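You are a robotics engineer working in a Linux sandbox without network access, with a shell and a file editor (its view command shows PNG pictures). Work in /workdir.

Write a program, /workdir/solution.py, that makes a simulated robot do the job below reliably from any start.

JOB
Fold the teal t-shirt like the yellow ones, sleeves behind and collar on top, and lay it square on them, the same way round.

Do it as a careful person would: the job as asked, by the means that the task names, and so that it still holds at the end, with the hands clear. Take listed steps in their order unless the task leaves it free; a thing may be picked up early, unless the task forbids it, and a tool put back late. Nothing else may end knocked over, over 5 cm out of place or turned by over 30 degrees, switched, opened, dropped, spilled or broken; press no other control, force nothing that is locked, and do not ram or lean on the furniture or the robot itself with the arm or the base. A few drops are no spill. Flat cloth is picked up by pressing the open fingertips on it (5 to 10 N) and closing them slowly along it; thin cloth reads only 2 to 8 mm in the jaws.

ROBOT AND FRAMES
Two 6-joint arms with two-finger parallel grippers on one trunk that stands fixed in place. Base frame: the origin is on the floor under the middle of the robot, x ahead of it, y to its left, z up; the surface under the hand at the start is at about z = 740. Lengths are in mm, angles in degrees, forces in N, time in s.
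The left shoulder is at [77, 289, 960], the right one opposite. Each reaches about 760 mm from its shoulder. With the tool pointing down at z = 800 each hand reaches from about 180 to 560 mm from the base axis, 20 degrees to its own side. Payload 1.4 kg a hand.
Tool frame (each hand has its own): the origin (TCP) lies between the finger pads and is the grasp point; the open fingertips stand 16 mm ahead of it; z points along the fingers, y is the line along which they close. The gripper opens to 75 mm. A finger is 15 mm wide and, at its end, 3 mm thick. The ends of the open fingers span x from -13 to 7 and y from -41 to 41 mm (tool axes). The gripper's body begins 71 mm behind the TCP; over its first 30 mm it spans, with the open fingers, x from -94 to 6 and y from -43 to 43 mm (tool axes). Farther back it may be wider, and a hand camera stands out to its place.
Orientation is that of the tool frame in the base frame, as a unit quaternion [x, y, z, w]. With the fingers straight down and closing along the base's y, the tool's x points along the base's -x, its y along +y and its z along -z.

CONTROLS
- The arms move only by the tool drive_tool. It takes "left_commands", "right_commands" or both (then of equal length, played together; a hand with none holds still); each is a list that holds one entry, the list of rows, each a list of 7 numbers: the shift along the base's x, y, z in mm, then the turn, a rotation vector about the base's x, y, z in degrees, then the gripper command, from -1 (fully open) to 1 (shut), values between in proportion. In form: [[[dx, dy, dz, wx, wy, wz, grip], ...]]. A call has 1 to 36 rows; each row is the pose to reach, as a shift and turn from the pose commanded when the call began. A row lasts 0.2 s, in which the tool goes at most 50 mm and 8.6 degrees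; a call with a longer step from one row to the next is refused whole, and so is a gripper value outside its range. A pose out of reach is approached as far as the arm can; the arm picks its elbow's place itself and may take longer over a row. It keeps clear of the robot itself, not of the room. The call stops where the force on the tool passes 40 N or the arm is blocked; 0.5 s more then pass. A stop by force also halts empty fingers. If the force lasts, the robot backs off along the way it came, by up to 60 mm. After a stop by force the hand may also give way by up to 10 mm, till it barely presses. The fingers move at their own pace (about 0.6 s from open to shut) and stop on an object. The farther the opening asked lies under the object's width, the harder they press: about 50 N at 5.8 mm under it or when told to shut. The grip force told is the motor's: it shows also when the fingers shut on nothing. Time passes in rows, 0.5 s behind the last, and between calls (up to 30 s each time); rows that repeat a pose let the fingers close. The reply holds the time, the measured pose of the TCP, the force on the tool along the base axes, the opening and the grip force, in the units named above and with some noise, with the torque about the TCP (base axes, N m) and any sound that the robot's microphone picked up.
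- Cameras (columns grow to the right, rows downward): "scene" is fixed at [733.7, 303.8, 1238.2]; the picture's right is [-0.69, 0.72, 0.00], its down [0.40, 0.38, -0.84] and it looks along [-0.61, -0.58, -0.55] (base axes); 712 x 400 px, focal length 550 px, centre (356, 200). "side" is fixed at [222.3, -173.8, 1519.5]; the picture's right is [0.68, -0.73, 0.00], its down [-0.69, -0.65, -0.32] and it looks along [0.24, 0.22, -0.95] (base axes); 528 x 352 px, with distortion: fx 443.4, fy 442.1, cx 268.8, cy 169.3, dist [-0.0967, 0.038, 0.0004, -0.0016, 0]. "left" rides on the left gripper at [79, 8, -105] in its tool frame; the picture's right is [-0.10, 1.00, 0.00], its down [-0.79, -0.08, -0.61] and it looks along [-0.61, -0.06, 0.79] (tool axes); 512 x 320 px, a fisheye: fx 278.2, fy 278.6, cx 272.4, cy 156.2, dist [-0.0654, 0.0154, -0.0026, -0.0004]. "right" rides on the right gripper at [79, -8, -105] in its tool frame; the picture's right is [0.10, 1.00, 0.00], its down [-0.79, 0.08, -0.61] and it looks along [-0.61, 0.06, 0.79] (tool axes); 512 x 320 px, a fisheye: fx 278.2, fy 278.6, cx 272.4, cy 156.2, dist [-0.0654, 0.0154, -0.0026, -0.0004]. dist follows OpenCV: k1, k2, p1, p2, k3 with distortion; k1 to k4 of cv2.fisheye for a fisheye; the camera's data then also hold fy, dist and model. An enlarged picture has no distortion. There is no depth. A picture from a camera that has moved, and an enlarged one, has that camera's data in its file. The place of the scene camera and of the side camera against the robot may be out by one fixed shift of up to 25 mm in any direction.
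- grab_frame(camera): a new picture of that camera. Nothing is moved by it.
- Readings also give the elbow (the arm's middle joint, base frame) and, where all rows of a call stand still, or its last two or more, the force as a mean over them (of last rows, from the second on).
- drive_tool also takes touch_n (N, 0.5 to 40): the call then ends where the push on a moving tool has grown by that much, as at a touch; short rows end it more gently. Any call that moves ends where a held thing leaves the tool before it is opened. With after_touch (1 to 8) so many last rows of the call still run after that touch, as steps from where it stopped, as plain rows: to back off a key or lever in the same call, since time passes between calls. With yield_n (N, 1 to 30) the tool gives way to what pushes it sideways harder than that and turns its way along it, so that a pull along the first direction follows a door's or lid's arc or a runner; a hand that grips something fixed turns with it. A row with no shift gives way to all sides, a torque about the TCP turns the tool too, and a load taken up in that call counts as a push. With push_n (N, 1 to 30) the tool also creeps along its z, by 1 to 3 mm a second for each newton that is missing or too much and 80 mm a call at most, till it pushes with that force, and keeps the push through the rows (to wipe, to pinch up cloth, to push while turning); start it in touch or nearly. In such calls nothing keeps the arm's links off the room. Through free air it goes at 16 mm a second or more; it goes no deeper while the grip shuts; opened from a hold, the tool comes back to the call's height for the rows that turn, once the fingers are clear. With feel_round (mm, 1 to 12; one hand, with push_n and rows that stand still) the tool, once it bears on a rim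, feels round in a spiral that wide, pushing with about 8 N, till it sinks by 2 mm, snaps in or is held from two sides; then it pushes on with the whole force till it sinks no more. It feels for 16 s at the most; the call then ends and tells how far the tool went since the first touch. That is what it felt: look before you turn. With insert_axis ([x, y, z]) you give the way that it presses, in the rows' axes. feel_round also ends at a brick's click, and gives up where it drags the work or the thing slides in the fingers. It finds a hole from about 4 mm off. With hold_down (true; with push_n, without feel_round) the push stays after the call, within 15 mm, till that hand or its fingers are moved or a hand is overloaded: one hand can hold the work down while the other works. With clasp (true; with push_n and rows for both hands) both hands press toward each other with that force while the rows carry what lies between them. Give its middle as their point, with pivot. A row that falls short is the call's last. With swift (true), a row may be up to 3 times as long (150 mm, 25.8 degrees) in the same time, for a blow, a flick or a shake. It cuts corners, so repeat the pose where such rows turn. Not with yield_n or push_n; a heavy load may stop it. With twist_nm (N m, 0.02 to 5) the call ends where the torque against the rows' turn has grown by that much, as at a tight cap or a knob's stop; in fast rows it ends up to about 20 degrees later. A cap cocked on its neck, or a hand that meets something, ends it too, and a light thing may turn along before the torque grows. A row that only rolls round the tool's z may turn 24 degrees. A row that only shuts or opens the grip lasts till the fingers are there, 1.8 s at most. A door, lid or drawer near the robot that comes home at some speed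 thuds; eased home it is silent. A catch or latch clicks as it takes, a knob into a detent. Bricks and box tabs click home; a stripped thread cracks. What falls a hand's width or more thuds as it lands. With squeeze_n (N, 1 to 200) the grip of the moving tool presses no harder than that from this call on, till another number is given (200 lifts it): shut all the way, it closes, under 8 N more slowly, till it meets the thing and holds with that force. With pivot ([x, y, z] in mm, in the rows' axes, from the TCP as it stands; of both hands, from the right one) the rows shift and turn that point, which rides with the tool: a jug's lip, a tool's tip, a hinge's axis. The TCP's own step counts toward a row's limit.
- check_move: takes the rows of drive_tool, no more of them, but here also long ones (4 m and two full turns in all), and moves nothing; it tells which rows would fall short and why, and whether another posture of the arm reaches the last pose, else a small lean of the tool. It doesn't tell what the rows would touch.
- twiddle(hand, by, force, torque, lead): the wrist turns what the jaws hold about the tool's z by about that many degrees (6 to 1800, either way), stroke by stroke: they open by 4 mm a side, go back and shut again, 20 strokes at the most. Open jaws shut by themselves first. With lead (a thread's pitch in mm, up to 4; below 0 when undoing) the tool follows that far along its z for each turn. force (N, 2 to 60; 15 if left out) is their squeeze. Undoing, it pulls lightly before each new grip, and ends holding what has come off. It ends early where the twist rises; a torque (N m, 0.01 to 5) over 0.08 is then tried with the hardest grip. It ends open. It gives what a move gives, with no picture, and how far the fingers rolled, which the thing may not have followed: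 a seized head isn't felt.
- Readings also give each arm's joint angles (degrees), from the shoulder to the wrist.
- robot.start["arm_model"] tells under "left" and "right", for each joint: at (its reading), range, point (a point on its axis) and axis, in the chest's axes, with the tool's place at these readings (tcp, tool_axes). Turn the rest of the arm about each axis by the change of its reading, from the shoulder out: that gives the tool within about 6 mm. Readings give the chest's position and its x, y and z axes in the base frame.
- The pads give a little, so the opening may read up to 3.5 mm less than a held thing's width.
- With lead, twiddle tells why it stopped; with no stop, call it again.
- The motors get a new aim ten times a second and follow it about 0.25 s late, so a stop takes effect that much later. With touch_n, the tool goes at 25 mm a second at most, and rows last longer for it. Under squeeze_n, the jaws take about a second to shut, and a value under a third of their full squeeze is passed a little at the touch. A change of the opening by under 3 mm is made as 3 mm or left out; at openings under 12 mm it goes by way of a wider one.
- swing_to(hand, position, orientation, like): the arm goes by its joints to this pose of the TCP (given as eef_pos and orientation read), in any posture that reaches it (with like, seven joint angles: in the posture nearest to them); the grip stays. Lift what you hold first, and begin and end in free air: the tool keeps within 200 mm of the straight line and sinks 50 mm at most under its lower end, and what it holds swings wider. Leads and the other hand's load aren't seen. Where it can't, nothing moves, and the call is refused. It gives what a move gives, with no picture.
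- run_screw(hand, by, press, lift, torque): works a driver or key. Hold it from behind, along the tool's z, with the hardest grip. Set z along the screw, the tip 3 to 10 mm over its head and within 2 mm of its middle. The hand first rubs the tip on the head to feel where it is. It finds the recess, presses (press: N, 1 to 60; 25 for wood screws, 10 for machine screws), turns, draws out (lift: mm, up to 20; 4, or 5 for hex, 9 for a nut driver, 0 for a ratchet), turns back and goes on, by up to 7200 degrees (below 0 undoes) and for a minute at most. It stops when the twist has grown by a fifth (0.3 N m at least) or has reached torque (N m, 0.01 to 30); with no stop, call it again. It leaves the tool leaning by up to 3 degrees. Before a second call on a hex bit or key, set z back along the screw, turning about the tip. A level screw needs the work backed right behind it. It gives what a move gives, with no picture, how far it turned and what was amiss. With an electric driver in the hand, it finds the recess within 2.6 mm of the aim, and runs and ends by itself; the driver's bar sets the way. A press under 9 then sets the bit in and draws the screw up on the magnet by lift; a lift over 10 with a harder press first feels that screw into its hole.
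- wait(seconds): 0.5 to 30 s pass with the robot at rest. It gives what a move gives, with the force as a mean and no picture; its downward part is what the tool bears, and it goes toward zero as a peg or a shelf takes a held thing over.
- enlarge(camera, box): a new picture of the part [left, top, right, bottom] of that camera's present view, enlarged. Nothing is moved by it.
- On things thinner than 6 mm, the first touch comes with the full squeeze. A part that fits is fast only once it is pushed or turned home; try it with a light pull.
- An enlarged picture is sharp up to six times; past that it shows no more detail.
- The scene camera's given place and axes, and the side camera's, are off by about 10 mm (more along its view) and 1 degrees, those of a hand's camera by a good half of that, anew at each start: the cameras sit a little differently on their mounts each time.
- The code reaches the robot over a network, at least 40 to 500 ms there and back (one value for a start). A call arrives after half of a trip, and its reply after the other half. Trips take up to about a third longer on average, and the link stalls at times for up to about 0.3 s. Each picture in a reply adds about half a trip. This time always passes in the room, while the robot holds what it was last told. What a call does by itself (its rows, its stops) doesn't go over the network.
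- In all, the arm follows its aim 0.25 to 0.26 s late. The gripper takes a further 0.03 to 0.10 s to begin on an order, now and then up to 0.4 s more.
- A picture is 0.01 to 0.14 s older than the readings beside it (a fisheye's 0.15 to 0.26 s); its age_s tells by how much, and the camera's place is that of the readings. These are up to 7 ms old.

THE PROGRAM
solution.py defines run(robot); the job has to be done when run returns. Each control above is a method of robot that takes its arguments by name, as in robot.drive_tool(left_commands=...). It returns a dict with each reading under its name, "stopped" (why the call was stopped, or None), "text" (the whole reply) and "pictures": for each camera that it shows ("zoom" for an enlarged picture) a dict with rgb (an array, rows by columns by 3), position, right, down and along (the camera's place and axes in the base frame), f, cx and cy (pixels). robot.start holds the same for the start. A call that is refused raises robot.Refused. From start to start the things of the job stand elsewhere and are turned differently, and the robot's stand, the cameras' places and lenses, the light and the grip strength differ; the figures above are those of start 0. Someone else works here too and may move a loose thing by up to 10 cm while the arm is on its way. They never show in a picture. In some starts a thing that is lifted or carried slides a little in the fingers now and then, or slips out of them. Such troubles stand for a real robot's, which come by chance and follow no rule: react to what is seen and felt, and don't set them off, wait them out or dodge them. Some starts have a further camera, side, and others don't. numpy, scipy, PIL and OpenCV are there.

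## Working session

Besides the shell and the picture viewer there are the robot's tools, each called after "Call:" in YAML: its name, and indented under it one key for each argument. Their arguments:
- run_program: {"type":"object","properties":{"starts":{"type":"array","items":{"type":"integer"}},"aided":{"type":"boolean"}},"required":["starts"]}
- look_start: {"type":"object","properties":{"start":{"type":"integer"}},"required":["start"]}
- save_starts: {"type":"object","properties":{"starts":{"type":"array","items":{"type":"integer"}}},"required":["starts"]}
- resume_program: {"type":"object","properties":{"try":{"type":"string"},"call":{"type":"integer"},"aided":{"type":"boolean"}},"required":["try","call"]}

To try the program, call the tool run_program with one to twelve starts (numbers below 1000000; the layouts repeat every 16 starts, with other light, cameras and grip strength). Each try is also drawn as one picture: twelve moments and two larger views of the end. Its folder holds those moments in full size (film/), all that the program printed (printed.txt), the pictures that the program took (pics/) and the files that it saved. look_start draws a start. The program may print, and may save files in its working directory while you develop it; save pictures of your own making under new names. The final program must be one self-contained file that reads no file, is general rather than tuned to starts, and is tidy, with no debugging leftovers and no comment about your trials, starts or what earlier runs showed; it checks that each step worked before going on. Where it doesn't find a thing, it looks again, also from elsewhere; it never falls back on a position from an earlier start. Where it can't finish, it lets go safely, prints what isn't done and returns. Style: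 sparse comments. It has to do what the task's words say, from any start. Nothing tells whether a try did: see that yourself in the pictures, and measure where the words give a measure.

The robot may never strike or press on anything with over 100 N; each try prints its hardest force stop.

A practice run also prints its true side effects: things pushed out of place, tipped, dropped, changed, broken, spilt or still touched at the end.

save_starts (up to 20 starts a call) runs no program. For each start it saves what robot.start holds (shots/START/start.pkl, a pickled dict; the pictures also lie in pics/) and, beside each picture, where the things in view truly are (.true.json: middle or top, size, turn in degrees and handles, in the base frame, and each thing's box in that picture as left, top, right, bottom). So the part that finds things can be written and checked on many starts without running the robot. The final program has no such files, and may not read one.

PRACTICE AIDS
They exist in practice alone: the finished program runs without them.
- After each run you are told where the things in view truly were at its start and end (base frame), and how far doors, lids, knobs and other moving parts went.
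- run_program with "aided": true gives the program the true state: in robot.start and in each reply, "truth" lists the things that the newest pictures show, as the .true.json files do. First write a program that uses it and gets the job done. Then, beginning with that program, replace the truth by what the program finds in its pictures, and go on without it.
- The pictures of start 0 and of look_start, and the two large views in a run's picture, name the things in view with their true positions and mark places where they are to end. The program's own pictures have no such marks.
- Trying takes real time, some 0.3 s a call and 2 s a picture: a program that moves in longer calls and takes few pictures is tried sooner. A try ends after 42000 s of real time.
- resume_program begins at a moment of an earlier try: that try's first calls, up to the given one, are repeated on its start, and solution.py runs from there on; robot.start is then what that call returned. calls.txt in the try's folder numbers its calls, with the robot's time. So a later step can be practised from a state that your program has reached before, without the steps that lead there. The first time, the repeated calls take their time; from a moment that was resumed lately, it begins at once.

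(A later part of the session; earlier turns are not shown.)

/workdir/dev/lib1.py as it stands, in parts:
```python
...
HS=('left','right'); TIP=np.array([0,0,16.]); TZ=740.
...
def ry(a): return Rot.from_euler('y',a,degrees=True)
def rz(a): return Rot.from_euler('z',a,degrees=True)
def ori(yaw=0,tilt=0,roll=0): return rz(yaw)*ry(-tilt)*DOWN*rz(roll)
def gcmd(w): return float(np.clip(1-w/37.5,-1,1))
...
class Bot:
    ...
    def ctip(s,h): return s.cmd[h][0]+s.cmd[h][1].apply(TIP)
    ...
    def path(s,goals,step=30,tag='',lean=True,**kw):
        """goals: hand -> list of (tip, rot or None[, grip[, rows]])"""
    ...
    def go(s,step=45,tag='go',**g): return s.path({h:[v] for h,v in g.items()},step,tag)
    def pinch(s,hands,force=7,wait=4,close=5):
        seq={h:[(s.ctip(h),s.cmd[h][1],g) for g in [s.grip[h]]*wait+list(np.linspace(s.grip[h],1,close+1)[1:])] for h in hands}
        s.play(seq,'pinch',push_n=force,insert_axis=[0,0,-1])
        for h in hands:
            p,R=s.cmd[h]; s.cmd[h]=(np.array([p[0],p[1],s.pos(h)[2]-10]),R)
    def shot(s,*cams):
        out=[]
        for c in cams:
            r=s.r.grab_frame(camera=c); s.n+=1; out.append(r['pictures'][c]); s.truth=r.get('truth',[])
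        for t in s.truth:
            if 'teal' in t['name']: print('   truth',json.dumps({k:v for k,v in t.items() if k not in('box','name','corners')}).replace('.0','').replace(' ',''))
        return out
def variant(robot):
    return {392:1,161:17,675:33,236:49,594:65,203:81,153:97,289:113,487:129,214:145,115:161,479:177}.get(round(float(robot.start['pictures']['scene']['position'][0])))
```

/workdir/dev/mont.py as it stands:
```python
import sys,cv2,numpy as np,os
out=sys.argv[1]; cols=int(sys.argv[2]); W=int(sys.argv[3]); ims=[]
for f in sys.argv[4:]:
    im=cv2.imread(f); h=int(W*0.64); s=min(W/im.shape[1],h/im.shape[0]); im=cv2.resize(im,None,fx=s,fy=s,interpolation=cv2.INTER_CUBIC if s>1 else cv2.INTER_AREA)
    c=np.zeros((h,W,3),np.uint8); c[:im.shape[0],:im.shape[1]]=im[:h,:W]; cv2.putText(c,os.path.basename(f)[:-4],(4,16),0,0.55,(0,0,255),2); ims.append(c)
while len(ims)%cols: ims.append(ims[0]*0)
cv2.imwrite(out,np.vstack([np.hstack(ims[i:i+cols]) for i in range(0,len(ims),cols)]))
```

```bash
cd /workdir/dev && cat > e2.py <<'E'
def teal(b): return [t for t in b.truth if 'teal' in t['name']][0]
def frame(b):
    t=teal(b); c=np.array(t['own_corners'])[:,:2]; o=(c[0]+c[1])/2; u=np.array(t['neck'][:2])-o; u/=np.linalg.norm(u)
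    return lambda a,v,z=0:np.r_[o+u*a+np.array([-u[1],u[0]])*v,TZ+z], np.degrees(np.arctan2(u[1],u[0]))
def release(b,hs=HS,w=25,up=120):
    b.path({k:[(b.ctip(k),None,gcmd(w),2),(b.ctip(k)-45*b.cmd[k][1].apply([0,0,1]),None),(b.ctip(k)+[0,0,up],b.cmd[k][1])] for k in hs},45,'release')
def park(b):
    b.go(left=([330,330,930],ori(-30,10)),right=([330,-330,930],ori(30,10)))
    b.shot('scene','side')
def foldx(b,op,u0,u1):
    inn,H=120,185; h,c=243,-15; y=c+94
    P={'left':np.array([h+u1,y,TZ]),'right':np.array([h+u0,y,TZ])}
    R={'left':ori(0,40 if u1>360 else 33),'right':ori(0,10)}
    b.go(left=([520,200,880],ori(0,30),gcmd(op)))
    b.path({k:[(P[k]+[0,0,50],R[k],gcmd(op)),(P[k]+[0,0,10],R[k],None,3)] for k in HS},45,'approach')
    b.pinch(HS); b.shot('left','right')
    sp={'left':np.array([4,0,0]),'right':np.array([-4,0,0])}
    b.path({k:[(P[k]+sp[k]+[0,-10,40],R[k]),(P[k]+sp[k]+[0,-inn,H],ry(-15*(k=='right'))*R[k])] for k in HS},25,'lift')
    b.shot('scene','right')
    b.path({k:[(P[k]+sp[k]+[0,-inn+30,135],None),(P[k]+sp[k]+[0,-inn+85,80],ry(-15*(k=='right'))*R[k])] for k in HS},20,'lay')
    b.shot('scene','right')
    b.path({k:[(P[k]+sp[k]+[0,-inn+135,30],R[k]),(P[k]+sp[k]+[0,-inn+160,14],None)] for k in HS},20,'lay')
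    b.shot('scene','right')
    b.path({k:[(b.ctip(k),None,gcmd(25),2),(b.ctip(k)-45*b.cmd[k][1].apply([0,0,1]),None)] for k in HS},45,'release')
    b.go(left=([560,250,880],ori(0,35)),right=([330,20,850],ori(0,15)))
    b.shot('right'); park(b)
def turn(b,press):
    C=np.array([472,-15,TZ]); C2=np.array([465,20,TZ]); op=75 if press else 30
    D={'left':np.array([110,115,0]),'right':np.array([-120,-115,0])}
    R=lambda k,a:ori(-35+a,22*max(0,1-a/45)) if k=='left' else ori(-35+a,25*max(0,a/45-1))
    b.path({k:[(C+D[k]+[0,0,50],R(k,0),gcmd(op)),(C+D[k]+[0,0,10 if not press else 4],R(k,0),None,3)] for k in HS},45,'approach')
    if not press: b.pinch(HS)
    z=-8 if press else 12
    b.path({k:[(C+D[k]+[0,0,z],None,None,2)]+[(C+(C2-C)*a/90+rz(a).apply(D[k])+[0,0,z],R(k,a)) for a in range(6,46,6)] for k in HS},30,'turn')
    b.shot('scene')
    b.path({k:[(C+(C2-C)*a/90+rz(a).apply(D[k])+[0,0,z],R(k,a)) for a in range(48,91,6)] for k in HS},30,'turn')
    release(b,w=op); park(b)
def nearfold(b,op,u0,u1,lean):
    F,a=frame(b); P={'left':F(u1,94),'right':F(u0,94)}; R={'left':ori(a-180),'right':ori(a)}
    b.path({k:[(P[k]+[0,0,50],R[k],gcmd(op)),(P[k]+[0,0,10],R[k],None,3)] for k in HS},45,'approach')
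    b.pinch(HS); b.shot('left','right')
    Q=lambda k,x,z:np.array([x,P[k][1]+(4 if k=='left' else -4),TZ+z])
    b.path({k:[(P[k]+[10,0,40],R[k]),(Q(k,440,190),ry(-lean)*R[k])] for k in HS},25,'lift')
    b.shot('scene','left')
    b.path({k:[(Q(k,410,135),None),(Q(k,355,80),None)] for k in HS},20,'lay')
    b.shot('scene','left')
    b.path({k:[(Q(k,305,30),None),(Q(k,280,14),None)] for k in HS},20,'lay')
    b.shot('scene','left')
    release(b); b.shot('left'); park(b)
def airturn(b):
    op,u0,u1=35,50,390; h,c=243,-15; y=c+94
    P={'left':np.array([h+u1,y,TZ]),'right':np.array([h+u0,y,TZ])}
    R={'left':ori(0,40),'right':ori(0,10)}
    b.go(left=([520,200,880],ori(0,30),gcmd(op)))
    b.path({k:[(P[k]+[0,0,50],R[k],gcmd(op)),(P[k]+[0,0,10],R[k],None,3)] for k in HS},45,'approach')
    b.pinch(HS)
    D={'left':np.array([174,0,0]),'right':np.array([-174,0,0])}; C=(P['left']+P['right'])/2; C2=np.array([520,20,TZ])
    Z=lambda a:40+a/90*330
    b.path({k:[(C+(C2-C)*a/90+rz(a).apply(D[k])+[0,0,Z(a)],ry(-a*.5)*ori(a,(40 if k=='left' else 10)*(1-a/90))) for a in range(0,91,6)] for k in HS},35,'turn')
    b.shot('scene','side')
    Q=lambda k,x,z:np.array([x,20+D[k][0],TZ+z])
    b.path({k:[(Q(k,500,310),None),(Q(k,420,150),ry(-25)*ori(90))] for k in HS},25,'lay')
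    b.shot('scene')
    b.path({k:[(Q(k,305,30),None),(Q(k,280,14),None)] for k in HS},25,'lay')
    release(b); park(b)
def run(robot):
    b=Bot(robot); V=variant(robot); b.truth=robot.start['truth']
    if V==1: foldx(b,35,50,390)
    if V==33: foldx(b,25,70,350)
    if V==177: turn(b,True); nearfold(b,45,40,400,25)
    if V==81: turn(b,False)
    if V==49: airturn(b)
E
cat lib1.py e2.py > ../solution.py; python3 dry.py 1 33 177 81 49 | grep -v truth
```

```text
== start 1
DRY t=2.0 rows=6 ikerr=0 gap=(198, 'wrist', 'wrist', 0) low=193 plate=145 qL=[14. 27. 93. 31. 97. 12.] qR=[20. 19. 89. 72. 89. 20.]
DRY t=4.8 rows=10 ikerr=0 gap=(23, 'fore', 'wrist', 6) low=38 plate=18 qL=[ 24.  65.  61.  16. 105.  19.] qR=[57. 50. 82. 43. 98. 57.]
DRY t=7.4 rows=9 ikerr=0 gap=(33, 'fore', 'wrist', 0) low=38 plate=18 qL=[ 24.  65.  61.  16. 105.  19.] qR=[57. 50. 82. 43. 98. 57.]
DRY t=11.0 rows=10 ikerr=0 gap=(28, 'fore', 'wrist', 1) low=48 plate=16 qL=[ 35.  61.  35.  33. 112.  27.] qR=[ 53.   7. 106.  51. 110.  51.]
DRY t=14.0 rows=7 ikerr=0 gap=(36, 'upper', 'wrist', 6) low=108 plate=36 qL=[ 27.  66.  43.  35. 107.  22.] qR=[ 61.  30. 100.  37. 112.  58.]
DRY t=16.8 rows=6 ikerr=0 gap=(28, 'fore', 'wrist', 3) low=42 plate=14 qL=[ 20.  61.  68.  13. 103.  16.] qR=[60. 57. 68. 50. 99. 60.]
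DRY t=19.2 rows=4 ikerr=0 gap=(18, 'fore', 'wrist', 3) low=42 plate=14 qL=[ 21.  51.  78.  12. 103.  17.] qR=[61. 52. 66. 57. 99. 61.]
DRY t=20.8 rows=4 ikerr=0 gap=(45, 'fore', 'wrist', 0) low=102 plate=57 qL=[ 7. 30. 91. 24. 94.  5.] qR=[ 50.  32.  88.  50. 101.  49.]
DRY t=23.6 rows=8 ikerr=0 gap=(204, 'fore', 'wrist', 0) low=195 plate=99 qL=[ -5.   0. 111.  60.  84. -35.] qR=[ -5.   0. 111.  60.  84. -35.]
== start 33
DRY t=2.0 rows=6 ikerr=0 gap=(180, 'wrist', 'grip', 0) low=193 plate=145 qL=[14. 27. 93. 31. 97. 12.] qR=[28. 12. 83. 85. 89. 28.]
DRY t=4.8 rows=10 ikerr=0 gap=(16, 'fore', 'wrist', 6) low=56 plate=38 qL=[ 25.  61.  66.  23. 103.  21.] qR=[55. 52. 78. 44. 98. 55.]
DRY t=7.4 rows=9 ikerr=0 gap=(24, 'fore', 'wrist', 0) low=56 plate=38 qL=[ 25.  61.  66.  23. 103.  21.] qR=[55. 52. 78. 44. 98. 55.]
DRY t=11.0 rows=10 ikerr=0 gap=(21, 'fore', 'wrist', 1) low=66 plate=34 qL=[ 36.  65.  22.  53. 109.  31.] qR=[ 51.  10. 103.  51. 109.  48.]
DRY t=14.0 rows=7 ikerr=0 gap=(34, 'fore', 'wrist', 5) low=126 plate=36 qL=[ 28.  61.  48.  41. 105.  24.] qR=[ 58.  32.  98.  37. 111.  56.]
DRY t=16.8 rows=6 ikerr=0 gap=(21, 'fore', 'wrist', 3) low=60 plate=26 qL=[ 21.  57.  72.  19. 101.  18.] qR=[58. 59. 63. 52. 98. 58.]
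DRY t=19.0 rows=3 ikerr=0 gap=(9, 'fore', 'wrist', 2) low=60 plate=34 qL=[ 22.  48.  80.  21. 102.  19.] qR=[59. 55. 61. 59. 99. 59.]
DRY t=20.6 rows=4 ikerr=0 gap=(41, 'fore', 'wrist', 0) low=118 plate=57 qL=[ 7. 30. 91. 24. 94.  5.] qR=[ 50.  32.  88.  50. 101.  49.]
DRY t=23.4 rows=8 ikerr=0 gap=(204, 'fore', 'wrist', 0) low=195 plate=99 qL=[ -5.   0. 111.  60.  84. -35.] qR=[ -5.   0. 111.  60.  84. -35.]
== start 177
DRY t=3.2 rows=12 ikerr=0 gap=(180, 'wrist', 'wrist', 1) low=76 plate=98 qL=[ 20.  67.  53.  40.  85. -14.] qR=[ 24.  36. 111.  33.  90.  59.]
DRY t=5.8 rows=9 ikerr=0 gap=(210, 'grip', 'wrist', 0) low=65 plate=114 qL=[17. 58. 72. 49. 91. 24.] qR=[18. 56. 76. 48. 90. 11.]
DRY t=8.6 rows=8 ikerr=0 gap=(215, 'wrist', 'grip', 7) low=58 plate=134 qL=[ 23.  35. 116.  28.  90.  78.] qR=[ 19.  66.  56.  37.  76. -34.]
DRY t=10.4 rows=5 ikerr=0 gap=(215, 'wrist', 'grip', 0) low=58 plate=133 qL=[ 23.  20. 107.  53.  90.  78.] qR=[ 19.  60.  41.  59.  76. -34.]
DRY t=13.4 rows=11 ikerr=0 gap=(232, 'wrist', 'grip', 0) low=188 plate=123 qL=[ -5.   0. 111.  60.  84. -35.] qR=[ -5.   0. 111.  60.  84. -35.]
UNREACHABLE [642.6079054   79.03963887 790.        ]
UNREACHABLE [642.6079054   79.03963887 750.        ]
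DRY t=19.4 rows=22 ikerr=151 gap=(7, 'fore', 'wrist', 18) low=78 plate=29 qL=[  23.   79.   27.   71.   89. -118.] qR=[55. 55. 74. 51. 90. 55.]
DRY t=22.0 rows=9 ikerr=150 gap=(14, 'fore', 'wrist', 0) low=78 plate=29 qL=[  23.   79.   27.   71.   89. -118.] qR=[55. 55. 74. 51. 90. 55.]
UNREACHABLE [652.6079054   79.03963887 780.        ]
UNREACHABLE [440.          83.03963887 930.        ]
DRY t=26.2 rows=13 ikerr=155 gap=(-66, 'wrist', 'wrist', 9) low=87 plate=34 qL=[  40.   12.  109.   40.  106. -118.] qR=[ 48.  52.  39.  69. 108.  45.]
DRY t=29.4 rows=8 ikerr=86 gap=(-33, 'wrist', 'cam', 0) low=124 plate=51 qL=[  51.   14.  136.   14.  109. -118.] qR=[ 56.  40.  85.  37. 111.  53.]
DRY t=32.2 rows=6 ikerr=43 gap=(-33, 'wrist', 'cam', 0) low=58 plate=-24 qL=[  65.   23.  147.   -1.  112. -118.] qR=[ 64.  40. 101.  24. 113.  62.]
UNREACHABLE [280.          83.03963887 874.        ]
DRY t=35.0 rows=6 ikerr=0 gap=(-33, 'wrist', 'cam', 0) low=58 plate=-24 qL=[  65.   -2.  137.   34.  112. -118.] qR=[ 64.  29.  90.  47. 113.  62.]
DRY t=40.0 rows=19 ikerr=0 gap=(-18, 'grip', 'grip', 0) low=183 plate=73 qL=[ -5.   0. 111.  60.  84. -35.] qR=[ -5.   0. 111.  60.  84. -35.]
== start 81
DRY t=3.0 rows=11 ikerr=0 gap=(177, 'wrist', 'wrist', 0) low=83 plate=100 qL=[ 20.  66.  52.  40.  85. -14.] qR=[ 24.  35. 111.  34.  90.  59.]
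DRY t=5.6 rows=9 ikerr=0 gap=(209, 'grip', 'wrist', 0) low=83 plate=114 qL=[ 20.  66.  52.  40.  85. -14.] qR=[ 24.  35. 111.  34.  90.  59.]
DRY t=8.2 rows=9 ikerr=0 gap=(209, 'grip', 'wrist', 0) low=79 plate=114 qL=[17. 56. 71. 52. 91. 24.] qR=[18. 54. 75. 51. 90. 11.]
DRY t=11.0 rows=8 ikerr=0 gap=(215, 'wrist', 'grip', 7) low=78 plate=134 qL=[ 23.  32. 115.  32.  90.  78.] qR=[ 19.  64.  55.  40.  76. -34.]
DRY t=12.8 rows=5 ikerr=0 gap=(215, 'wrist', 'grip', 0) low=78 plate=133 qL=[ 23.  19. 104.  57.  90.  78.] qR=[ 19.  61.  34.  64.  76. -34.]
DRY t=15.8 rows=11 ikerr=0 gap=(232, 'wrist', 'grip', 0) low=206 plate=141 qL=[ -5.   0. 111.  60.  84. -35.] qR=[ -5.   0. 111.  60.  84. -35.]
== start 49
DRY t=2.2 rows=7 ikerr=0 gap=(211, 'wrist', 'wrist', 0) low=193 plate=148 qL=[14. 27. 93. 31. 97. 12.] qR=[18. 16. 92. 71. 89. 18.]
DRY t=5.0 rows=10 ikerr=0 gap=(23, 'fore', 'wrist', 6) low=38 plate=18 qL=[ 24.  65.  61.  16. 105.  19.] qR=[57. 50. 82. 43. 98. 57.]
DRY t=7.6 rows=9 ikerr=0 gap=(33, 'fore', 'wrist', 0) low=38 plate=18 qL=[ 24.  65.  61.  16. 105.  19.] qR=[57. 50. 82. 43. 98. 57.]
DRY t=11.8 rows=17 ikerr=0 gap=(27, 'fore', 'wrist', 1) low=48 plate=16 qL=[11.  5. 83. 48. 97. 98.] qR=[ 30.  16.  68.  54. 111. -68.]
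DRY t=15.6 rows=11 ikerr=0 gap=(149, 'cam', 'grip', 0) low=213 plate=173 qL=[ 12.   2. 126.  28.  95. 101.] qR=[ 34.  13. 112.  33. 104. -59.]
DRY t=18.6 rows=9 ikerr=0 gap=(140, 'cam', 'wrist', 8) low=77 plate=33 qL=[ 23.   4. 169. -16. 100. 111.] qR=[ 53.  17. 148.  -1. 110. -40.]
DRY t=20.4 rows=5 ikerr=0 gap=(138, 'cam', 'wrist', 2) low=77 plate=33 qL=[ 23. -30. 153.  34. 100. 111.] qR=[ 53.  -6. 136.  34. 110. -40.]
DRY t=24.2 rows=15 ikerr=0 gap=(167, 'cam', 'wrist', 0) low=203 plate=93 qL=[ -5.   0. 111.  60.  84. -35.] qR=[ -5.   0. 111.  60.  84. -35.]
```

Call:
run_program:
  starts: [1,33,177,81,49]
  aided: true

```text
start 1: the program ran to its end; ended at 41 s after 20 calls; force stops 0; side effects: none; picture: runs/005_start1/film.png
truly, at the start (base frame, mm): teal t-shirt middle [474.0, -15.0, 742.0], its own corners (two of the hem, then the upper outer ends) [[243.0, 152.0, 742.0], [243.0, -181.0, 742.0], [589.0, -267.0, 743.0], [589.0, 237.0, 743.0]], the middle of its top edge [677.0, -15.0, 742.0], 100% lying open; folded yellow t-shirt middle [423.0, -389.0, 771.0], turned -90.0 degrees; folded yellow t-shirt middle [433.0, -386.0, 750.0], turned -93.0 degrees; wooden tray middle [403.0, 425.0, 752.0], turned -90.0 degrees
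truly, at the end (base frame, mm): teal t-shirt middle [472.0, 47.0, 743.0], its own corners (two of the hem, then the upper outer ends) [[227.0, 165.0, 742.0], [282.0, -161.0, 742.0], [642.0, -160.0, 742.0], [578.0, 252.0, 741.0]], the middle of its top edge [656.0, 107.0, 742.0], 95% lying open; folded yellow t-shirt middle [423.0, -389.0, 771.0], turned -90.0 degrees; wooden tray middle [403.0, 425.0, 752.0], turned -90.0 degrees; folded yellow t-shirt middle [433.0, -386.0, 750.0], turned -93.0 degrees
 tip=[651.0, 72.0, 748.0] err=[18.0, -7.0, -2.0] [-2.0, -4.0, -0.0] F=[-9.3, 4.4, 8.7] w=2.4 
     r tip=[297.0, 90.0, 745.0] err=[4.0, 11.0, -5.0] [2.0, -1.0, 1.0] F=[-1.2, -1.6, 10.6] w=0.0
   truth {"centre":[483,-12,742],"top_z":753,"own_corners":[[267,160,742],[243,-164,742],[585,-263,742],[615,216,742]],"lies_open":1,"neck":[683,-16,742]}
[6] lift t=16.6 real=293  
     l tip=[631.0, 3.0, 811.0] err=[-6.0, 44.0, -114.0] [4.0, 7.0, -1.0] F=[-1.6, 1.1, -3.4] w=2.4 
     r tip=[287.0, 19.0, 839.0] err=[-2.0, 60.0, -86.0] [1.0, 8.0, -0.0] F=[2.7, 5.5, -0.4] w=0.0
   truth {"centre":[484,-29,747],"top_z":811,"own_corners":[[288,166,742],[242,-163,742],[584,-264,741],[643,117,742]],"lies_open":0.88,"neck":[682,-19,742]}
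[9] lay t=19.6 real=340  
     l tip=[642.0, 54.0, 776.0] err=[5.0, 10.0, -44.0] [-2.0, -4.0, 1.0] F=[-10.8, 4.6, 1.7] w=2.4 
     r tip=[284.0, 56.0, 773.0] err=[-5.0, 12.0, -47.0] [-0.0, 8.0, 0.0] F=[-2.2, -5.7, 0.6] w=0.0
   truth {"centre":[485,-24,744],"top_z":781,"own_corners":[[288,166,742],[243,-163,742],[584,-265,741],[643,139,742]],"lies_open":0.92,"neck":[683,-20,742]}
[12] lay t=22.8 real=413  
     l tip=[672.0, 100.0, 752.0] err=[35.0, -19.0, -2.0] [-6.0, -11.0, -1.0] F=[1.7, -3.6, 8.3] w=2.4 
     r tip=[307.0, 147.0, 745.0] err=[18.0, 28.0, -9.0] [3.0, 4.0, 0.0] F=[-2.1, -8.9, 10.9] w=0.0
   truth {"centre":[504,13,744],"top_z":767,"own_corners":[[313,211,742],[253,-113,742],[586,-238,742],[677,167,741]],"lies_open":0.93,"neck":[703,2,742]}
[15] release t=35.1 real=793  
     l tip=[637.0, 120.0, 751.0] err=[29.0, 1.0, -37.0] [-4.0, -8.0, -0.0] F=[5.6, -1.8, 0.1] w=25.3 
     r tip=[291.0, 147.0, 747.0] err=[10.0, 28.0, -51.0] [2.0, 6.0, 0.0] F=[6.0, 8.8, 1.1] w=25.1
[16] go t=36.8 real=832  
     l tip=[573.0, 264.0, 821.0] err=[13.0, 14.0, -59.0] [-1.0, -4.0, 2.0] F=[6.1, -0.3, -0.3] w=25.3 
     r tip=[323.0, 40.0, 794.0] err=[-7.0, 20.0, -56.0] [-1.0, 9.0, -1.0] F=[4.8, 6.1, -0.5] w=25.1
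   truth {"centre":[472,47,743],"top_z":768,"own_corners":[[227,165,742],[282,-161,742],[642,-160,742],[578,252,741]],"lies_open":0.95,"neck":[656,107,742]}
[18] go t=40.0 real=842  
     l tip=[342.0, 343.0, 869.0] err=[12.0, 13.0, -61.0] [-1.0, -2.0, 2.0] F=[3.7, -0.1, 0.0] w=25.3 
     r tip=[333.0, -310.0, 875.0] err=[3.0, 20.0, -55.0] [-4.0, 6.0, -4.0] F=[3.4, 0.2, -0.6] w=25.1
   truth {"centre":[472,47,743],"top_z":768,"own_corners":[[227,165,742],[282,-161,742],[642,-160,742],[578,252,741]],"lies_open":0.95,"neck":[656,107,742]}

start 33: the program ran to its end; ended at 29 s after 20 calls; force stops 0; side effects: none; picture: runs/005_start33/film.png
truly, at the start (base frame, mm): teal t-shirt middle [474.0, -15.0, 742.0], its own corners (two of the hem, then the upper outer ends) [[242.0, 152.0, 742.0], [243.0, -181.0, 742.0], [589.0, -267.0, 743.0], [589.0, 238.0, 743.0]], the middle of its top edge [677.0, -15.0, 742.0], 100% lying open; folded yellow t-shirt middle [423.0, -389.0, 771.0], turned -90.0 degrees; wooden tray middle [403.0, 425.0, 752.0], turned -90.0 degrees; folded yellow t-shirt middle [433.0, -386.0, 750.0], turned -93.0 degrees
truly, at the end (base frame, mm): teal t-shirt middle [502.0, -19.0, 747.0], its own corners (two of the hem, then the upper outer ends) [[335.0, 164.0, 745.0], [272.0, -149.0, 744.0], [625.0, -229.0, 743.0], [601.0, 78.0, 747.0]], the middle of its top edge [693.0, 21.0, 742.0], 76% lying open; folded yellow t-shirt middle [423.0, -389.0, 771.0], turned -90.0 degrees; wooden tray middle [403.0, 425.0, 752.0], turned -90.0 degrees; folded yellow t-shirt middle [433.0, -386.0, 750.0], turned -93.0 degrees

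     l tip=[608.0, 74.0, 748.0] err=[15.0, -5.0, -2.0] [-2.0, -3.0, -0.0] F=[-6.6, 3.1, 7.8] w=1.1 
     r tip=[317.0, 88.0, 745.0] err=[4.0, 9.0, -5.0] [2.0, -1.0, 0.0] F=[-2.4, -4.6, 9.7] w=0.0
   truth {"centre":[477,-12,743],"top_z":756,"own_corners":[[256,162,742],[240,-168,742],[585,-263,742],[590,222,752]],"lies_open":1,"neck":[679,-16,742]}
[6] lift t=12.0 real=154  
     l tip=[599.0, -42.0, 900.0] err=[2.0, -1.0, -25.0] [-1.0, -0.0, -1.0] F=[-7.0, 4.9, -1.3] w=0.8 
     r tip=[312.0, -30.0, 905.0] err=[3.0, 11.0, -20.0] [2.0, 0.0, -0.0] F=[2.4, 5.2, 1.5] w=0.0
   truth {"centre":[492,-58,762],"top_z":892,"own_corners":[[355,156,747],[247,-150,743],[582,-277,741],[576,33,762]],"lies_open":0.72,"neck":[677,-51,773]}
[9] lay t=14.7 real=209  
     l tip=[599.0, 41.0, 802.0] err=[2.0, -3.0, -18.0] [-1.0, -2.0, 1.0] F=[-12.7, 5.9, -0.6] w=0.8 
     r tip=[303.0, 36.0, 803.0] err=[-6.0, -8.0, -17.0] [-1.0, 2.0, 1.0] F=[-2.6, -4.4, -0.2] w=0.0
   truth {"centre":[493,-53,749],"top_z":795,"own_corners":[[354,156,746],[247,-150,742],[582,-277,741],[598,39,752]],"lies_open":0.76,"neck":[690,-34,744]}
[12] lay t=17.4 real=256  
     l tip=[615.0, 102.0, 749.0] err=[18.0, -17.0, -5.0] [-2.0, -4.0, -0.0] F=[7.2, -4.3, 4.0] w=0.8 
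     r tip=[318.0, 122.0, 748.0] err=[9.0, 3.0, -6.0] [1.0, -2.0, 0.0] F=[-5.5, -9.2, 2.2] w=0.0
   truth {"centre":[504,-21,747],"top_z":780,"own_corners":[[341,170,745],[271,-147,745],[612,-238,744],[615,71,745]],"lies_open":0.77,"neck":[700,3,742]}
[15] release t=24.5 real=387  
     l tip=[577.0, 118.0, 754.0] err=[5.0, -1.0, -38.0] [-0.0, 0.0, -0.0] F=[8.5, -2.8, -3.1] w=25.1 
     r tip=[303.0, 119.0, 772.0] err=[2.0, 0.0, -27.0] [-0.0, -1.0, 0.0] F=[3.6, 6.4, -1.6] w=25.1
[16] go t=26.1 real=417  
     l tip=[570.0, 251.0, 850.0] err=[10.0, 1.0, -30.0] [0.0, -1.0, 1.0] F=[8.2, -1.6, -1.6] w=25.1 
     r tip=[326.0, 21.0, 823.0] err=[-4.0, 1.0, -27.0] [-1.0, 2.0, -1.0] F=[3.9, 5.1, -0.6] w=25.1
   truth {"centre":[502,-19,747],"top_z":779,"own_corners":[[335,164,745],[272,-149,744],[625,-229,743],[601,78,747]],"lies_open":0.76,"neck":[693,21,742]}
[18] go t=28.8 real=427  
     l tip=[343.0, 328.0, 901.0] err=[13.0, -2.0, -29.0] [0.0, -1.0, 2.0] F=[4.2, -1.4, 1.2] w=25.1 
     r tip=[332.0, -329.0, 907.0] err=[2.0, 1.0, -23.0] [-1.0, -0.0, -4.0] F=[-1.3, -1.2, -2.9] w=25.1
   truth {"centre":[502,-19,747],"top_z":779,"own_corners":[[335,164,745],[272,-149,744],[625,-229,743],[601,78,747]],"lies_open":0.76,"neck":[693,21,742]}

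start 177: the program ran to its end; ended at 40 s after 26 calls; force stops 0; side effects: none; picture: runs/005_start177/film.png
truly, at the start (base frame, mm): teal t-shirt middle [474.0, -15.0, 742.0], its own corners (two of the hem, then the upper outer ends) [[242.0, 152.0, 742.0], [243.0, -181.0, 742.0], [589.0, -267.0, 743.0], [589.0, 238.0, 743.0]], the middle of its top edge [677.0, -15.0, 742.0], 100% lying open; folded yellow t-shirt middle [423.0, -389.0, 771.0], turned -90.0 degrees; folded yellow t-shirt middle [433.0, -386.0, 750.0], turned -93.0 degrees; wooden tray middle [403.0, 425.0, 752.0], turned -90.0 degrees
truly, at the end (base frame, mm): teal t-shirt middle [395.0, 21.0, 745.0], its own corners (two of the hem, then the upper outer ends) [[333.0, -209.0, 742.0], [534.0, -208.0, 742.0], [616.0, 136.0, 742.0], [390.0, 118.0, 741.0]], the middle of its top edge [364.0, 221.0, 742.0], 78% lying open; folded yellow t-shirt middle [423.0, -389.0, 771.0], turned -90.0 degrees; folded yellow t-shirt middle [433.0, -386.0, 750.0], turned -93.0 degrees; wooden tray middle [403.0, 425.0, 752.0], turned -90.0 degrees
90.0, 190.0, 757.0] err=[2.0, -0.0, 7.0] [-1.0, 0.0, 1.0] F=[-0.3, 0.1, 0.9] w=45.1 
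     r tip=[366.0, -168.0, 757.0] err=[-1.0, 1.0, 7.0] [1.0, 0.0, -1.0] F=[0.9, 0.5, 2.6] w=45.4
[10] pinch t=24.8 real=329  
     l tip=[397.0, 189.0, 742.0] err=[10.0, -2.0, -8.0] [-0.0, -2.0, 1.0] F=[-1.5, 0.7, 10.0] w=2.7 
     r tip=[373.0, -168.0, 742.0] err=[6.0, 1.0, -8.0] [0.0, -1.0, -1.0] F=[-3.4, -2.8, 11.6] w=3.0
   truth {"centre":[470,16,743],"top_z":760,"own_corners":[[312,-206,742],[615,-225,742],[720,114,742],[246,148,741]],"lies_open":0.97,"neck":[473,218,742]}
[13] lift t=28.1 real=418  
     l tip=[440.0, 190.0, 912.0] err=[-0.0, -4.0, -18.0] [-1.0, 2.0, 0.0] F=[2.0, -0.6, -1.8] w=2.7 
     r tip=[434.0, -170.0, 907.0] err=[-6.0, 3.0, -23.0] [1.0, 2.0, -0.0] F=[-0.2, -0.5, -4.1] w=3.0
   truth {"centre":[478,21,814],"top_z":917,"own_corners":[[427,-211,847],[573,-208,743],[660,133,742],[423,136,761]],"lies_open":0.49,"neck":[462,223,835]}
[16] lay t=31.2 real=481  
     l tip=[354.0, 192.0, 807.0] err=[-1.0, -2.0, -13.0] [-0.0, 3.0, -1.0] F=[4.7, -2.2, -1.7] w=2.7 
     r tip=[352.0, -173.0, 808.0] err=[-3.0, 1.0, -12.0] [0.0, 3.0, 1.0] F=[2.7, 2.8, -1.9] w=3.0
   truth {"centre":[438,20,758],"top_z":818,"own_corners":[[353,-212,749],[573,-209,742],[656,134,742],[413,114,741]],"lies_open":0.7,"neck":[404,222,746]}
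[19] lay t=33.9 real=544  
     l tip=[287.0, 188.0, 749.0] err=[7.0, -6.0, -5.0] [-1.0, -0.0, -1.0] F=[1.2, -0.1, 4.0] w=2.7 
     r tip=[284.0, -169.0, 752.0] err=[4.0, 4.0, -2.0] [1.0, 0.0, 1.0] F=[1.0, -0.4, 4.1] w=3.0
   truth {"centre":[394,21,745],"top_z":763,"own_corners":[[331,-211,742],[534,-208,742],[616,136,742],[390,118,741]],"lies_open":0.78,"neck":[363,222,742]}
[22] release t=36.8 real=613  
     l tip=[287.0, 183.0, 863.0] err=[7.0, -11.0, -11.0] [-3.0, -2.0, -0.0] F=[-1.5, -0.4, -1.0] w=24.6 
     r tip=[286.0, -164.0, 866.0] err=[6.0, 10.0, -8.0] [3.0, -2.0, -0.0] F=[-1.2, 1.2, -1.3] w=24.8
   truth {"centre":[395,21,745],"top_z":760,"own_corners":[[333,-209,742],[534,-208,742],[616,136,742],[390,118,741]],"lies_open":0.78,"neck":[364,221,742]}
[24] go t=39.5 real=623  
     l tip=[335.0, 334.0, 920.0] err=[5.0, 4.0, -10.0] [2.0, -2.0, -1.0] F=[-4.5, -1.1, -2.1] w=24.6 
     r tip=[334.0, -336.0, 923.0] err=[4.0, -6.0, -7.0] [-2.0, -2.0, 1.0] F=[-4.2, -0.2, -2.0] w=24.8
   truth {"centre":[395,21,745],"top_z":760,"own_corners":[[333,-209,742],[534,-208,742],[616,136,742],[390,118,741]],"lies_open":0.78,"neck":[364,221,742]}

start 81: the program ran to its end; ended at 21 s after 9 calls; force stops 0; side effects: none; picture: runs/005_start81/film.png
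truly, at the start (base frame, mm): teal t-shirt middle [474.0, -15.0, 742.0], its own corners (two of the hem, then the upper outer ends) [[243.0, 152.0, 742.0], [243.0, -181.0, 742.0], [589.0, -267.0, 743.0], [589.0, 237.0, 743.0]], the middle of its top edge [677.0, -15.0, 742.0], 100% lying open; folded yellow t-shirt middle [423.0, -389.0, 771.0], turned -90.0 degrees; folded yellow t-shirt middle [433.0, -386.0, 750.0], turned -93.0 degrees; wooden tray middle [403.0, 425.0, 752.0], turned -90.0 degrees
truly, at the end (base frame, mm): teal t-shirt middle [395.0, 15.0, 746.0], its own corners (two of the hem, then the upper outer ends) [[177.0, 103.0, 734.0], [282.0, -209.0, 742.0], [639.0, -109.0, 742.0], [262.0, 207.0, 741.0]], the middle of its top edge [511.0, 125.0, 742.0], 83% lying open; folded yellow t-shirt middle [423.0, -389.0, 771.0], turned -90.0 degrees; wooden tray middle [403.0, 425.0, 752.0], turned -90.0 degrees; folded yellow t-shirt middle [433.0, -386.0, 750.0], turned -93.0 degrees
[1] approach t=2.8 real=7  
     l tip=[585.0, 98.0, 767.0] err=[3.0, -2.0, 17.0] [0.0, -1.0, 0.0] F=[1.1, -1.1, 2.4] w=30.0 
     r tip=[350.0, -126.0, 758.0] err=[-2.0, 4.0, 8.0] [1.0, 0.0, 1.0] F=[0.1, 1.6, 1.6] w=30.0
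[2] pinch t=10.7 real=177  
     l tip=[597.0, 91.0, 745.0] err=[15.0, -9.0, -5.0] [-2.0, -3.0, 0.0] F=[-6.6, 1.4, 8.9] w=0.0 
     r tip=[355.0, -124.0, 741.0] err=[3.0, 6.0, -9.0] [1.0, -1.0, 1.0] F=[-3.1, -1.0, 10.9] w=0.0
[3] turn t=13.3 real=233  
     l tip=[507.0, 146.0, 742.0] err=[33.0, -14.0, -10.0] [-3.0, -7.0, -1.0] F=[8.1, -2.5, 6.3] w=0.0 
     r tip=[459.0, -157.0, 750.0] err=[3.0, 8.0, -2.0] [1.0, -2.0, -1.0] F=[-8.5, -1.4, 1.1] w=0.0
   truth {"centre":[449,11,743],"top_z":766,"own_corners":[[218,140,742],[263,-190,742],[626,-204,742],[466,268,742]],"lies_open":0.97,"neck":[628,63,742]}
[5] turn t=15.9 real=288  
     l tip=[378.0, 121.0, 740.0] err=[28.0, -9.0, -12.0] [-3.0, -5.0, -1.0] F=[4.1, 2.3, 9.8] w=0.0 
     r tip=[578.0, -107.0, 751.0] err=[-2.0, -7.0, -1.0] [-1.0, 0.0, -2.0] F=[-7.7, -2.4, 2.1] w=0.0
[6] release t=17.8 real=329  
     l tip=[357.0, 127.0, 835.0] err=[7.0, -3.0, -37.0] [-1.0, -1.0, 0.0] F=[-0.1, 0.9, -1.2] w=29.8 
     r tip=[600.0, -99.0, 870.0] err=[20.0, 1.0, -2.0] [1.0, -5.0, -1.0] F=[0.7, -0.6, 0.7] w=30.0
[7] go t=20.8 real=339  
     l tip=[335.0, 330.0, 899.0] err=[5.0, -0.0, -31.0] [1.0, -0.0, 2.0] F=[4.4, -0.3, 0.8] w=29.8 
     r tip=[337.0, -326.0, 921.0] err=[7.0, 4.0, -9.0] [1.0, -1.0, -0.0] F=[4.1, 0.3, 1.8] w=30.0
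   truth {"centre":[395,15,746],"top_z":772,"own_corners":[[177,103,734],[282,-209,742],[639,-109,742],[262,207,741]],"lies_open":0.83,"neck":[511,125,742]}

start 49: the program ran to its end; ended at 25 s after 13 calls; force stops 0; side effects: none; picture: runs/005_start49/film.png
truly, at the start (base frame, mm): teal t-shirt middle [474.0, -15.0, 742.0], its own corners (two of the hem, then the upper outer ends) [[243.0, 152.0, 742.0], [243.0, -181.0, 742.0], [589.0, -267.0, 743.0], [589.0, 237.0, 743.0]], the middle of its top edge [677.0, -15.0, 742.0], 100% lying open; folded yellow t-shirt middle [423.0, -389.0, 771.0], turned -90.0 degrees; folded yellow t-shirt middle [433.0, -386.0, 750.0], turned -93.0 degrees; wooden tray middle [403.0, 425.0, 752.0], turned -90.0 degrees
truly, at the end (base frame, mm): teal t-shirt middle [475.0, -15.0, 742.0], its own corners (two of the hem, then the upper outer ends) [[254.0, 155.0, 742.0], [240.0, -173.0, 743.0], [584.0, -269.0, 742.0], [595.0, 233.0, 742.0]], the middle of its top edge [676.0, -18.0, 742.0], 100% lying open; folded yellow t-shirt middle [423.0, -389.0, 771.0], turned -90.0 degrees; wooden tray middle [403.0, 425.0, 752.0], turned -90.0 degrees; folded yellow t-shirt middle [433.0, -386.0, 750.0], turned -93.0 degrees
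[1] go t=2.0 real=4  
     l tip=[504.0, 201.0, 873.0] err=[-16.0, 1.0, -7.0] [-0.0, 4.0, 1.0] F=[-5.3, 1.7, -2.0] w=35.1 
     r tip=[345.0, -190.0, 936.0] err=[0.0, -0.0, 0.0] [0.0, 0.0, 0.0] F=[0.1, -0.3, -0.4] w=75.0
[2] approach t=4.6 real=11  
     l tip=[635.0, 80.0, 762.0] err=[2.0, 1.0, 12.0] [-0.0, -0.0, -1.0] F=[-1.1, 2.0, 2.4] w=35.1 
     r tip=[292.0, 81.0, 762.0] err=[-1.0, 2.0, 12.0] [1.0, 0.0, 1.0] F=[-0.2, 0.8, 1.5] w=35.4
[3] pinch t=9.0 real=100  
     l tip=[649.0, 74.0, 749.0] err=[16.0, -5.0, -1.0] [-2.0, -4.0, -0.0] F=[-10.4, 5.3, 8.5] w=0.0 
     r tip=[294.0, 83.0, 745.0] err=[1.0, 4.0, -5.0] [1.0, -0.0, 1.0] F=[-2.8, -5.1, 10.0] w=0.0
[4] turn t=13.1 real=139  
     l tip=[518.0, 197.0, 1079.0] err=[-2.0, 3.0, -31.0] [2.0, 1.0, -1.0] F=[4.1, -2.0, 4.0] w=0.0 
     r tip=[513.0, -149.0, 1089.0] err=[-7.0, 5.0, -21.0] [3.0, 0.0, -1.0] F=[-6.0, -3.5, -4.6] w=0.0
   truth {"centre":[478,-14,742],"top_z":747,"own_corners":[[255,153,742],[245,-177,742],[592,-266,742],[595,234,742]],"lies_open":1,"neck":[678,-13,742]}
[7] lay t=16.2 real=147  
     l tip=[421.0, 198.0, 867.0] err=[1.0, 4.0, -23.0] [1.0, -0.0, -0.0] F=[0.6, 1.1, 1.4] w=0.0 
     r tip=[422.0, -160.0, 883.0] err=[2.0, -6.0, -7.0] [-1.0, -1.0, -0.0] F=[-0.2, -0.9, 2.4] w=0.0
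   truth {"centre":[478,-14,742],"top_z":747,"own_corners":[[255,153,742],[245,-177,742],[592,-266,742],[595,234,742]],"lies_open":1,"neck":[678,-13,742]}
[9] lay t=18.8 real=161  
     l tip=[294.0, 196.0, 740.0] err=[14.0, 2.0, -14.0] [-1.0, -4.0, 1.0] F=[-10.2, 8.8, 25.9] w=0.0 
     r tip=[288.0, -155.0, 746.0] err=[8.0, -1.0, -8.0] [-1.0, -1.0, 1.0] F=[1.3, -1.2, 6.4] w=0.0
[10] release t=20.6 real=189  
     l tip=[297.0, 189.0, 854.0] err=[17.0, -5.0, -20.0] [-2.0, -5.0, 1.0] F=[-1.5, -1.1, -0.8] w=24.6 
     r tip=[286.0, -145.0, 856.0] err=[6.0, 9.0, -18.0] [2.0, -2.0, -1.0] F=[-0.2, 0.7, -1.4] w=24.9
[11] go t=24.2 real=198  
     l tip=[330.0, 326.0, 900.0] err=[0.0, -4.0, -30.0] [-1.0, -1.0, 2.0] F=[-5.2, -1.6, -1.9] w=24.6 
     r tip=[331.0, -332.0, 914.0] err=[1.0, -2.0, -16.0] [-2.0, -1.0, 1.0] F=[-4.0, 1.1, -1.8] w=24.9
   truth {"centre":[475,-15,742],"top_z":747,"own_corners":[[254,155,742],[240,-173,743],[584,-269,742],[595,233,742]],"lies_open":1,"neck":[676,-18,742]}
```

```bash
cd /workdir; ls runs
```

```text
002_start1
003_start1
005_start1
005_start177
005_start33
005_start49
005_start81
```

```bash
cd /workdir; head -32 runs/005_start177/printed.txt; head -12 runs/005_start1/printed.txt; cd runs/005_start177/pics; ls *.png | xargs; python3 /workdir/dev/mont.py /tmp/a.png 3 640 $(ls *.png | grep -v ^000)
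```

```text
[1] approach t=3.1 real=7  
     l tip=[587.0, 99.0, 762.0] err=[5.0, -1.0, 18.0] [-0.0, -1.0, 1.0] F=[-0.7, -0.8, 3.0] w=75.1 
     r tip=[350.0, -126.0, 753.0] err=[-2.0, 4.0, 9.0] [0.0, 0.0, 1.0] F=[-0.2, 0.4, 2.3] w=75.1
[2] turn t=5.6 real=53  
     l tip=[496.0, 154.0, 744.0] err=[22.0, -6.0, 12.0] [-0.0, -5.0, -3.0] F=[8.5, -2.9, 4.3] w=74.8 
     r tip=[458.0, -156.0, 742.0] err=[2.0, 8.0, 10.0] [1.0, -1.0, -2.0] F=[-6.5, -1.7, 3.4] w=75.1
   truth {"centre":[481,0,742],"top_z":748,"own_corners":[[200,-5,742],[403,-269,742],[723,-133,742],[418,266,742]],"lies_open":1,"neck":[638,121,742]}
[4] turn t=8.4 real=127  
     l tip=[359.0, 131.0, 742.0] err=[9.0, 1.0, 10.0] [-0.0, -1.0, -2.0] F=[5.0, 0.2, 7.1] w=74.8 
     r tip=[581.0, -107.0, 747.0] err=[1.0, -7.0, 15.0] [-1.0, -0.0, -3.0] F=[-9.5, -4.1, 4.5] w=75.1
[5] release t=10.1 real=157  
     l tip=[356.0, 133.0, 842.0] err=[6.0, 3.0, -10.0] [-0.0, -2.0, -0.0] F=[0.3, 0.3, -0.4] w=75.1 
     r tip=[600.0, -98.0, 850.0] err=[20.0, 2.0, -2.0] [1.0, -4.0, -1.0] F=[1.5, 0.0, 0.4] w=75.1
[6] go t=13.1 real=163  
     l tip=[333.0, 330.0, 926.0] err=[3.0, 0.0, -4.0] [1.0, 0.0, 4.0] F=[2.1, 0.1, -0.4] w=75.1 
     r tip=[341.0, -325.0, 927.0] err=[11.0, 5.0, -3.0] [1.0, -1.0, -0.0] F=[4.4, 0.0, 2.1] w=75.1
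   truth {"centre":[472,16,742],"top_z":747,"own_corners":[[294,-203,742],[623,-226,742],[730,113,742],[228,145,742]],"lies_open":1,"neck":[483,216,742]}
[9] approach t=16.8 real=176  
     l tip=[390.0, 190.0, 757.0] err=[2.0, -0.0, 7.0] [-1.0, 0.0, 1.0] F=[-0.3, 0.1, 0.9] w=45.1 
     r tip=[366.0, -168.0, 757.0] err=[-1.0, 1.0, 7.0] [1.0, 0.0, -1.0] F=[0.9, 0.5, 2.6] w=45.4
[10] pinch t=24.8 real=329  
     l tip=[397.0, 189.0, 742.0] err=[10.0, -2.0, -8.0] [-0.0, -2.0, 1.0] F=[-1.5, 0.7, 10.0] w=2.7 
     r tip=[373.0, -168.0, 742.0] err=[6.0, 1.0, -8.0] [0.0, -1.0, -1.0] F=[-3.4, -2.8, 11.6] w=3.0
   truth {"centre":[470,16,743],"top_z":760,"own_corners":[[312,-206,742],[615,-225,742],[720,114,742],[246,148,741]],"lies_open":0.97,"neck":[473,218,742]}
[13] lift t=28.1 real=418  
     l tip=[440.0, 190.0, 912.0] err=[-0.0, -4.0, -18.0] [-1.0, 2.0, 0.0] F=[2.0, -0.6, -1.8] w=2.7 
     r tip=[434.0, -170.0, 907.0] err=[-6.0, 3.0, -23.0] [1.0, 2.0, -0.0] F=[-0.2, -0.5, -4.1] w=3.0
   truth {"centre":[478,21,814],"top_z":917,"own_corners":[[427,-211,847],[573,-208,743],[660,133,742],[423,136,761]],"lies_open":0.49,"neck":[462,223,835]}
[16] lay t=31.2 real=481  
     l tip=[354.0, 192.0, 807.0] err=[-1.0, -2.0, -13.0] [-0.0, 3.0, -1.0] F=[4.7, -2.2, -1.7] w=2.7 
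     r tip=[352.0, -173.0, 808.0] err=[-3.0, 1.0, -12.0] [0.0, 3.0, 1.0] F=[2.7, 2.8, -1.9] w=3.0
   truth {"centre":[438,20,758],"top_z":818,"own_corners":[[353,-212,749],[573,-209,742],[656,134,742],[413,114,741]],"lies_open":0.7,"neck":[404,222,746]}
[1] go t=2.0 real=5  
     l tip=[512.0, 197.0, 888.0] err=[-8.0, -3.0, 8.0] [-1.0, 1.0, 1.0] F=[0.7, -0.2, 1.1] w=35.0 
     r tip=[353.0, -175.0, 936.0] err=[0.0, -0.0, 0.0] [0.0, 0.0, -0.0] F=[0.1, -0.7, 0.1] w=75.0
[2] approach t=4.9 real=14  
     l tip=[628.0, 81.0, 756.0] err=[-5.0, 2.0, 6.0] [-0.0, 1.0, -1.0] F=[-6.5, 3.4, 1.6] w=35.0 
     r tip=[291.0, 82.0, 761.0] err=[-2.0, 3.0, 11.0] [1.0, 1.0, 1.0] F=[0.3, 0.9, 1.5] w=35.0
[3] pinch t=13.1 real=211  
     l tip=[651.0, 72.0, 748.0] err=[18.0, -7.0, -2.0] [-2.0, -4.0, -0.0] F=[-9.3, 4.4, 8.7] w=2.4 
     r tip=[297.0, 90.0, 745.0] err=[4.0, 11.0, -5.0] [2.0, -1.0, 1.0] F=[-1.2, -1.6, 10.6] w=0.0
   truth {"centre":[483,-12,742],"top_z":753,"own_corners":[[267,160,742],[243,-164,742],[585,-263,742],[615,216,742]],"lies_open":1,"neck":[683,-16,742]}
[6] lift t=16.6 real=293  
     l tip=[631.0, 3.0, 811.0] err=[-6.0, 44.0, -114.0] [4.0, 7.0, -1.0] F=[-1.6, 1.1, -3.4] w=2.4 
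000_left.png 000_right.png 000_scene.png 000_side.png 004_scene.png 009_scene.png 010_side.png 014_left.png 015_right.png 017_scene.png 018_left.png 020_scene.png 021_left.png 023_scene.png 024_left.png 026_left.png 029_scene.png 030_side.png
```

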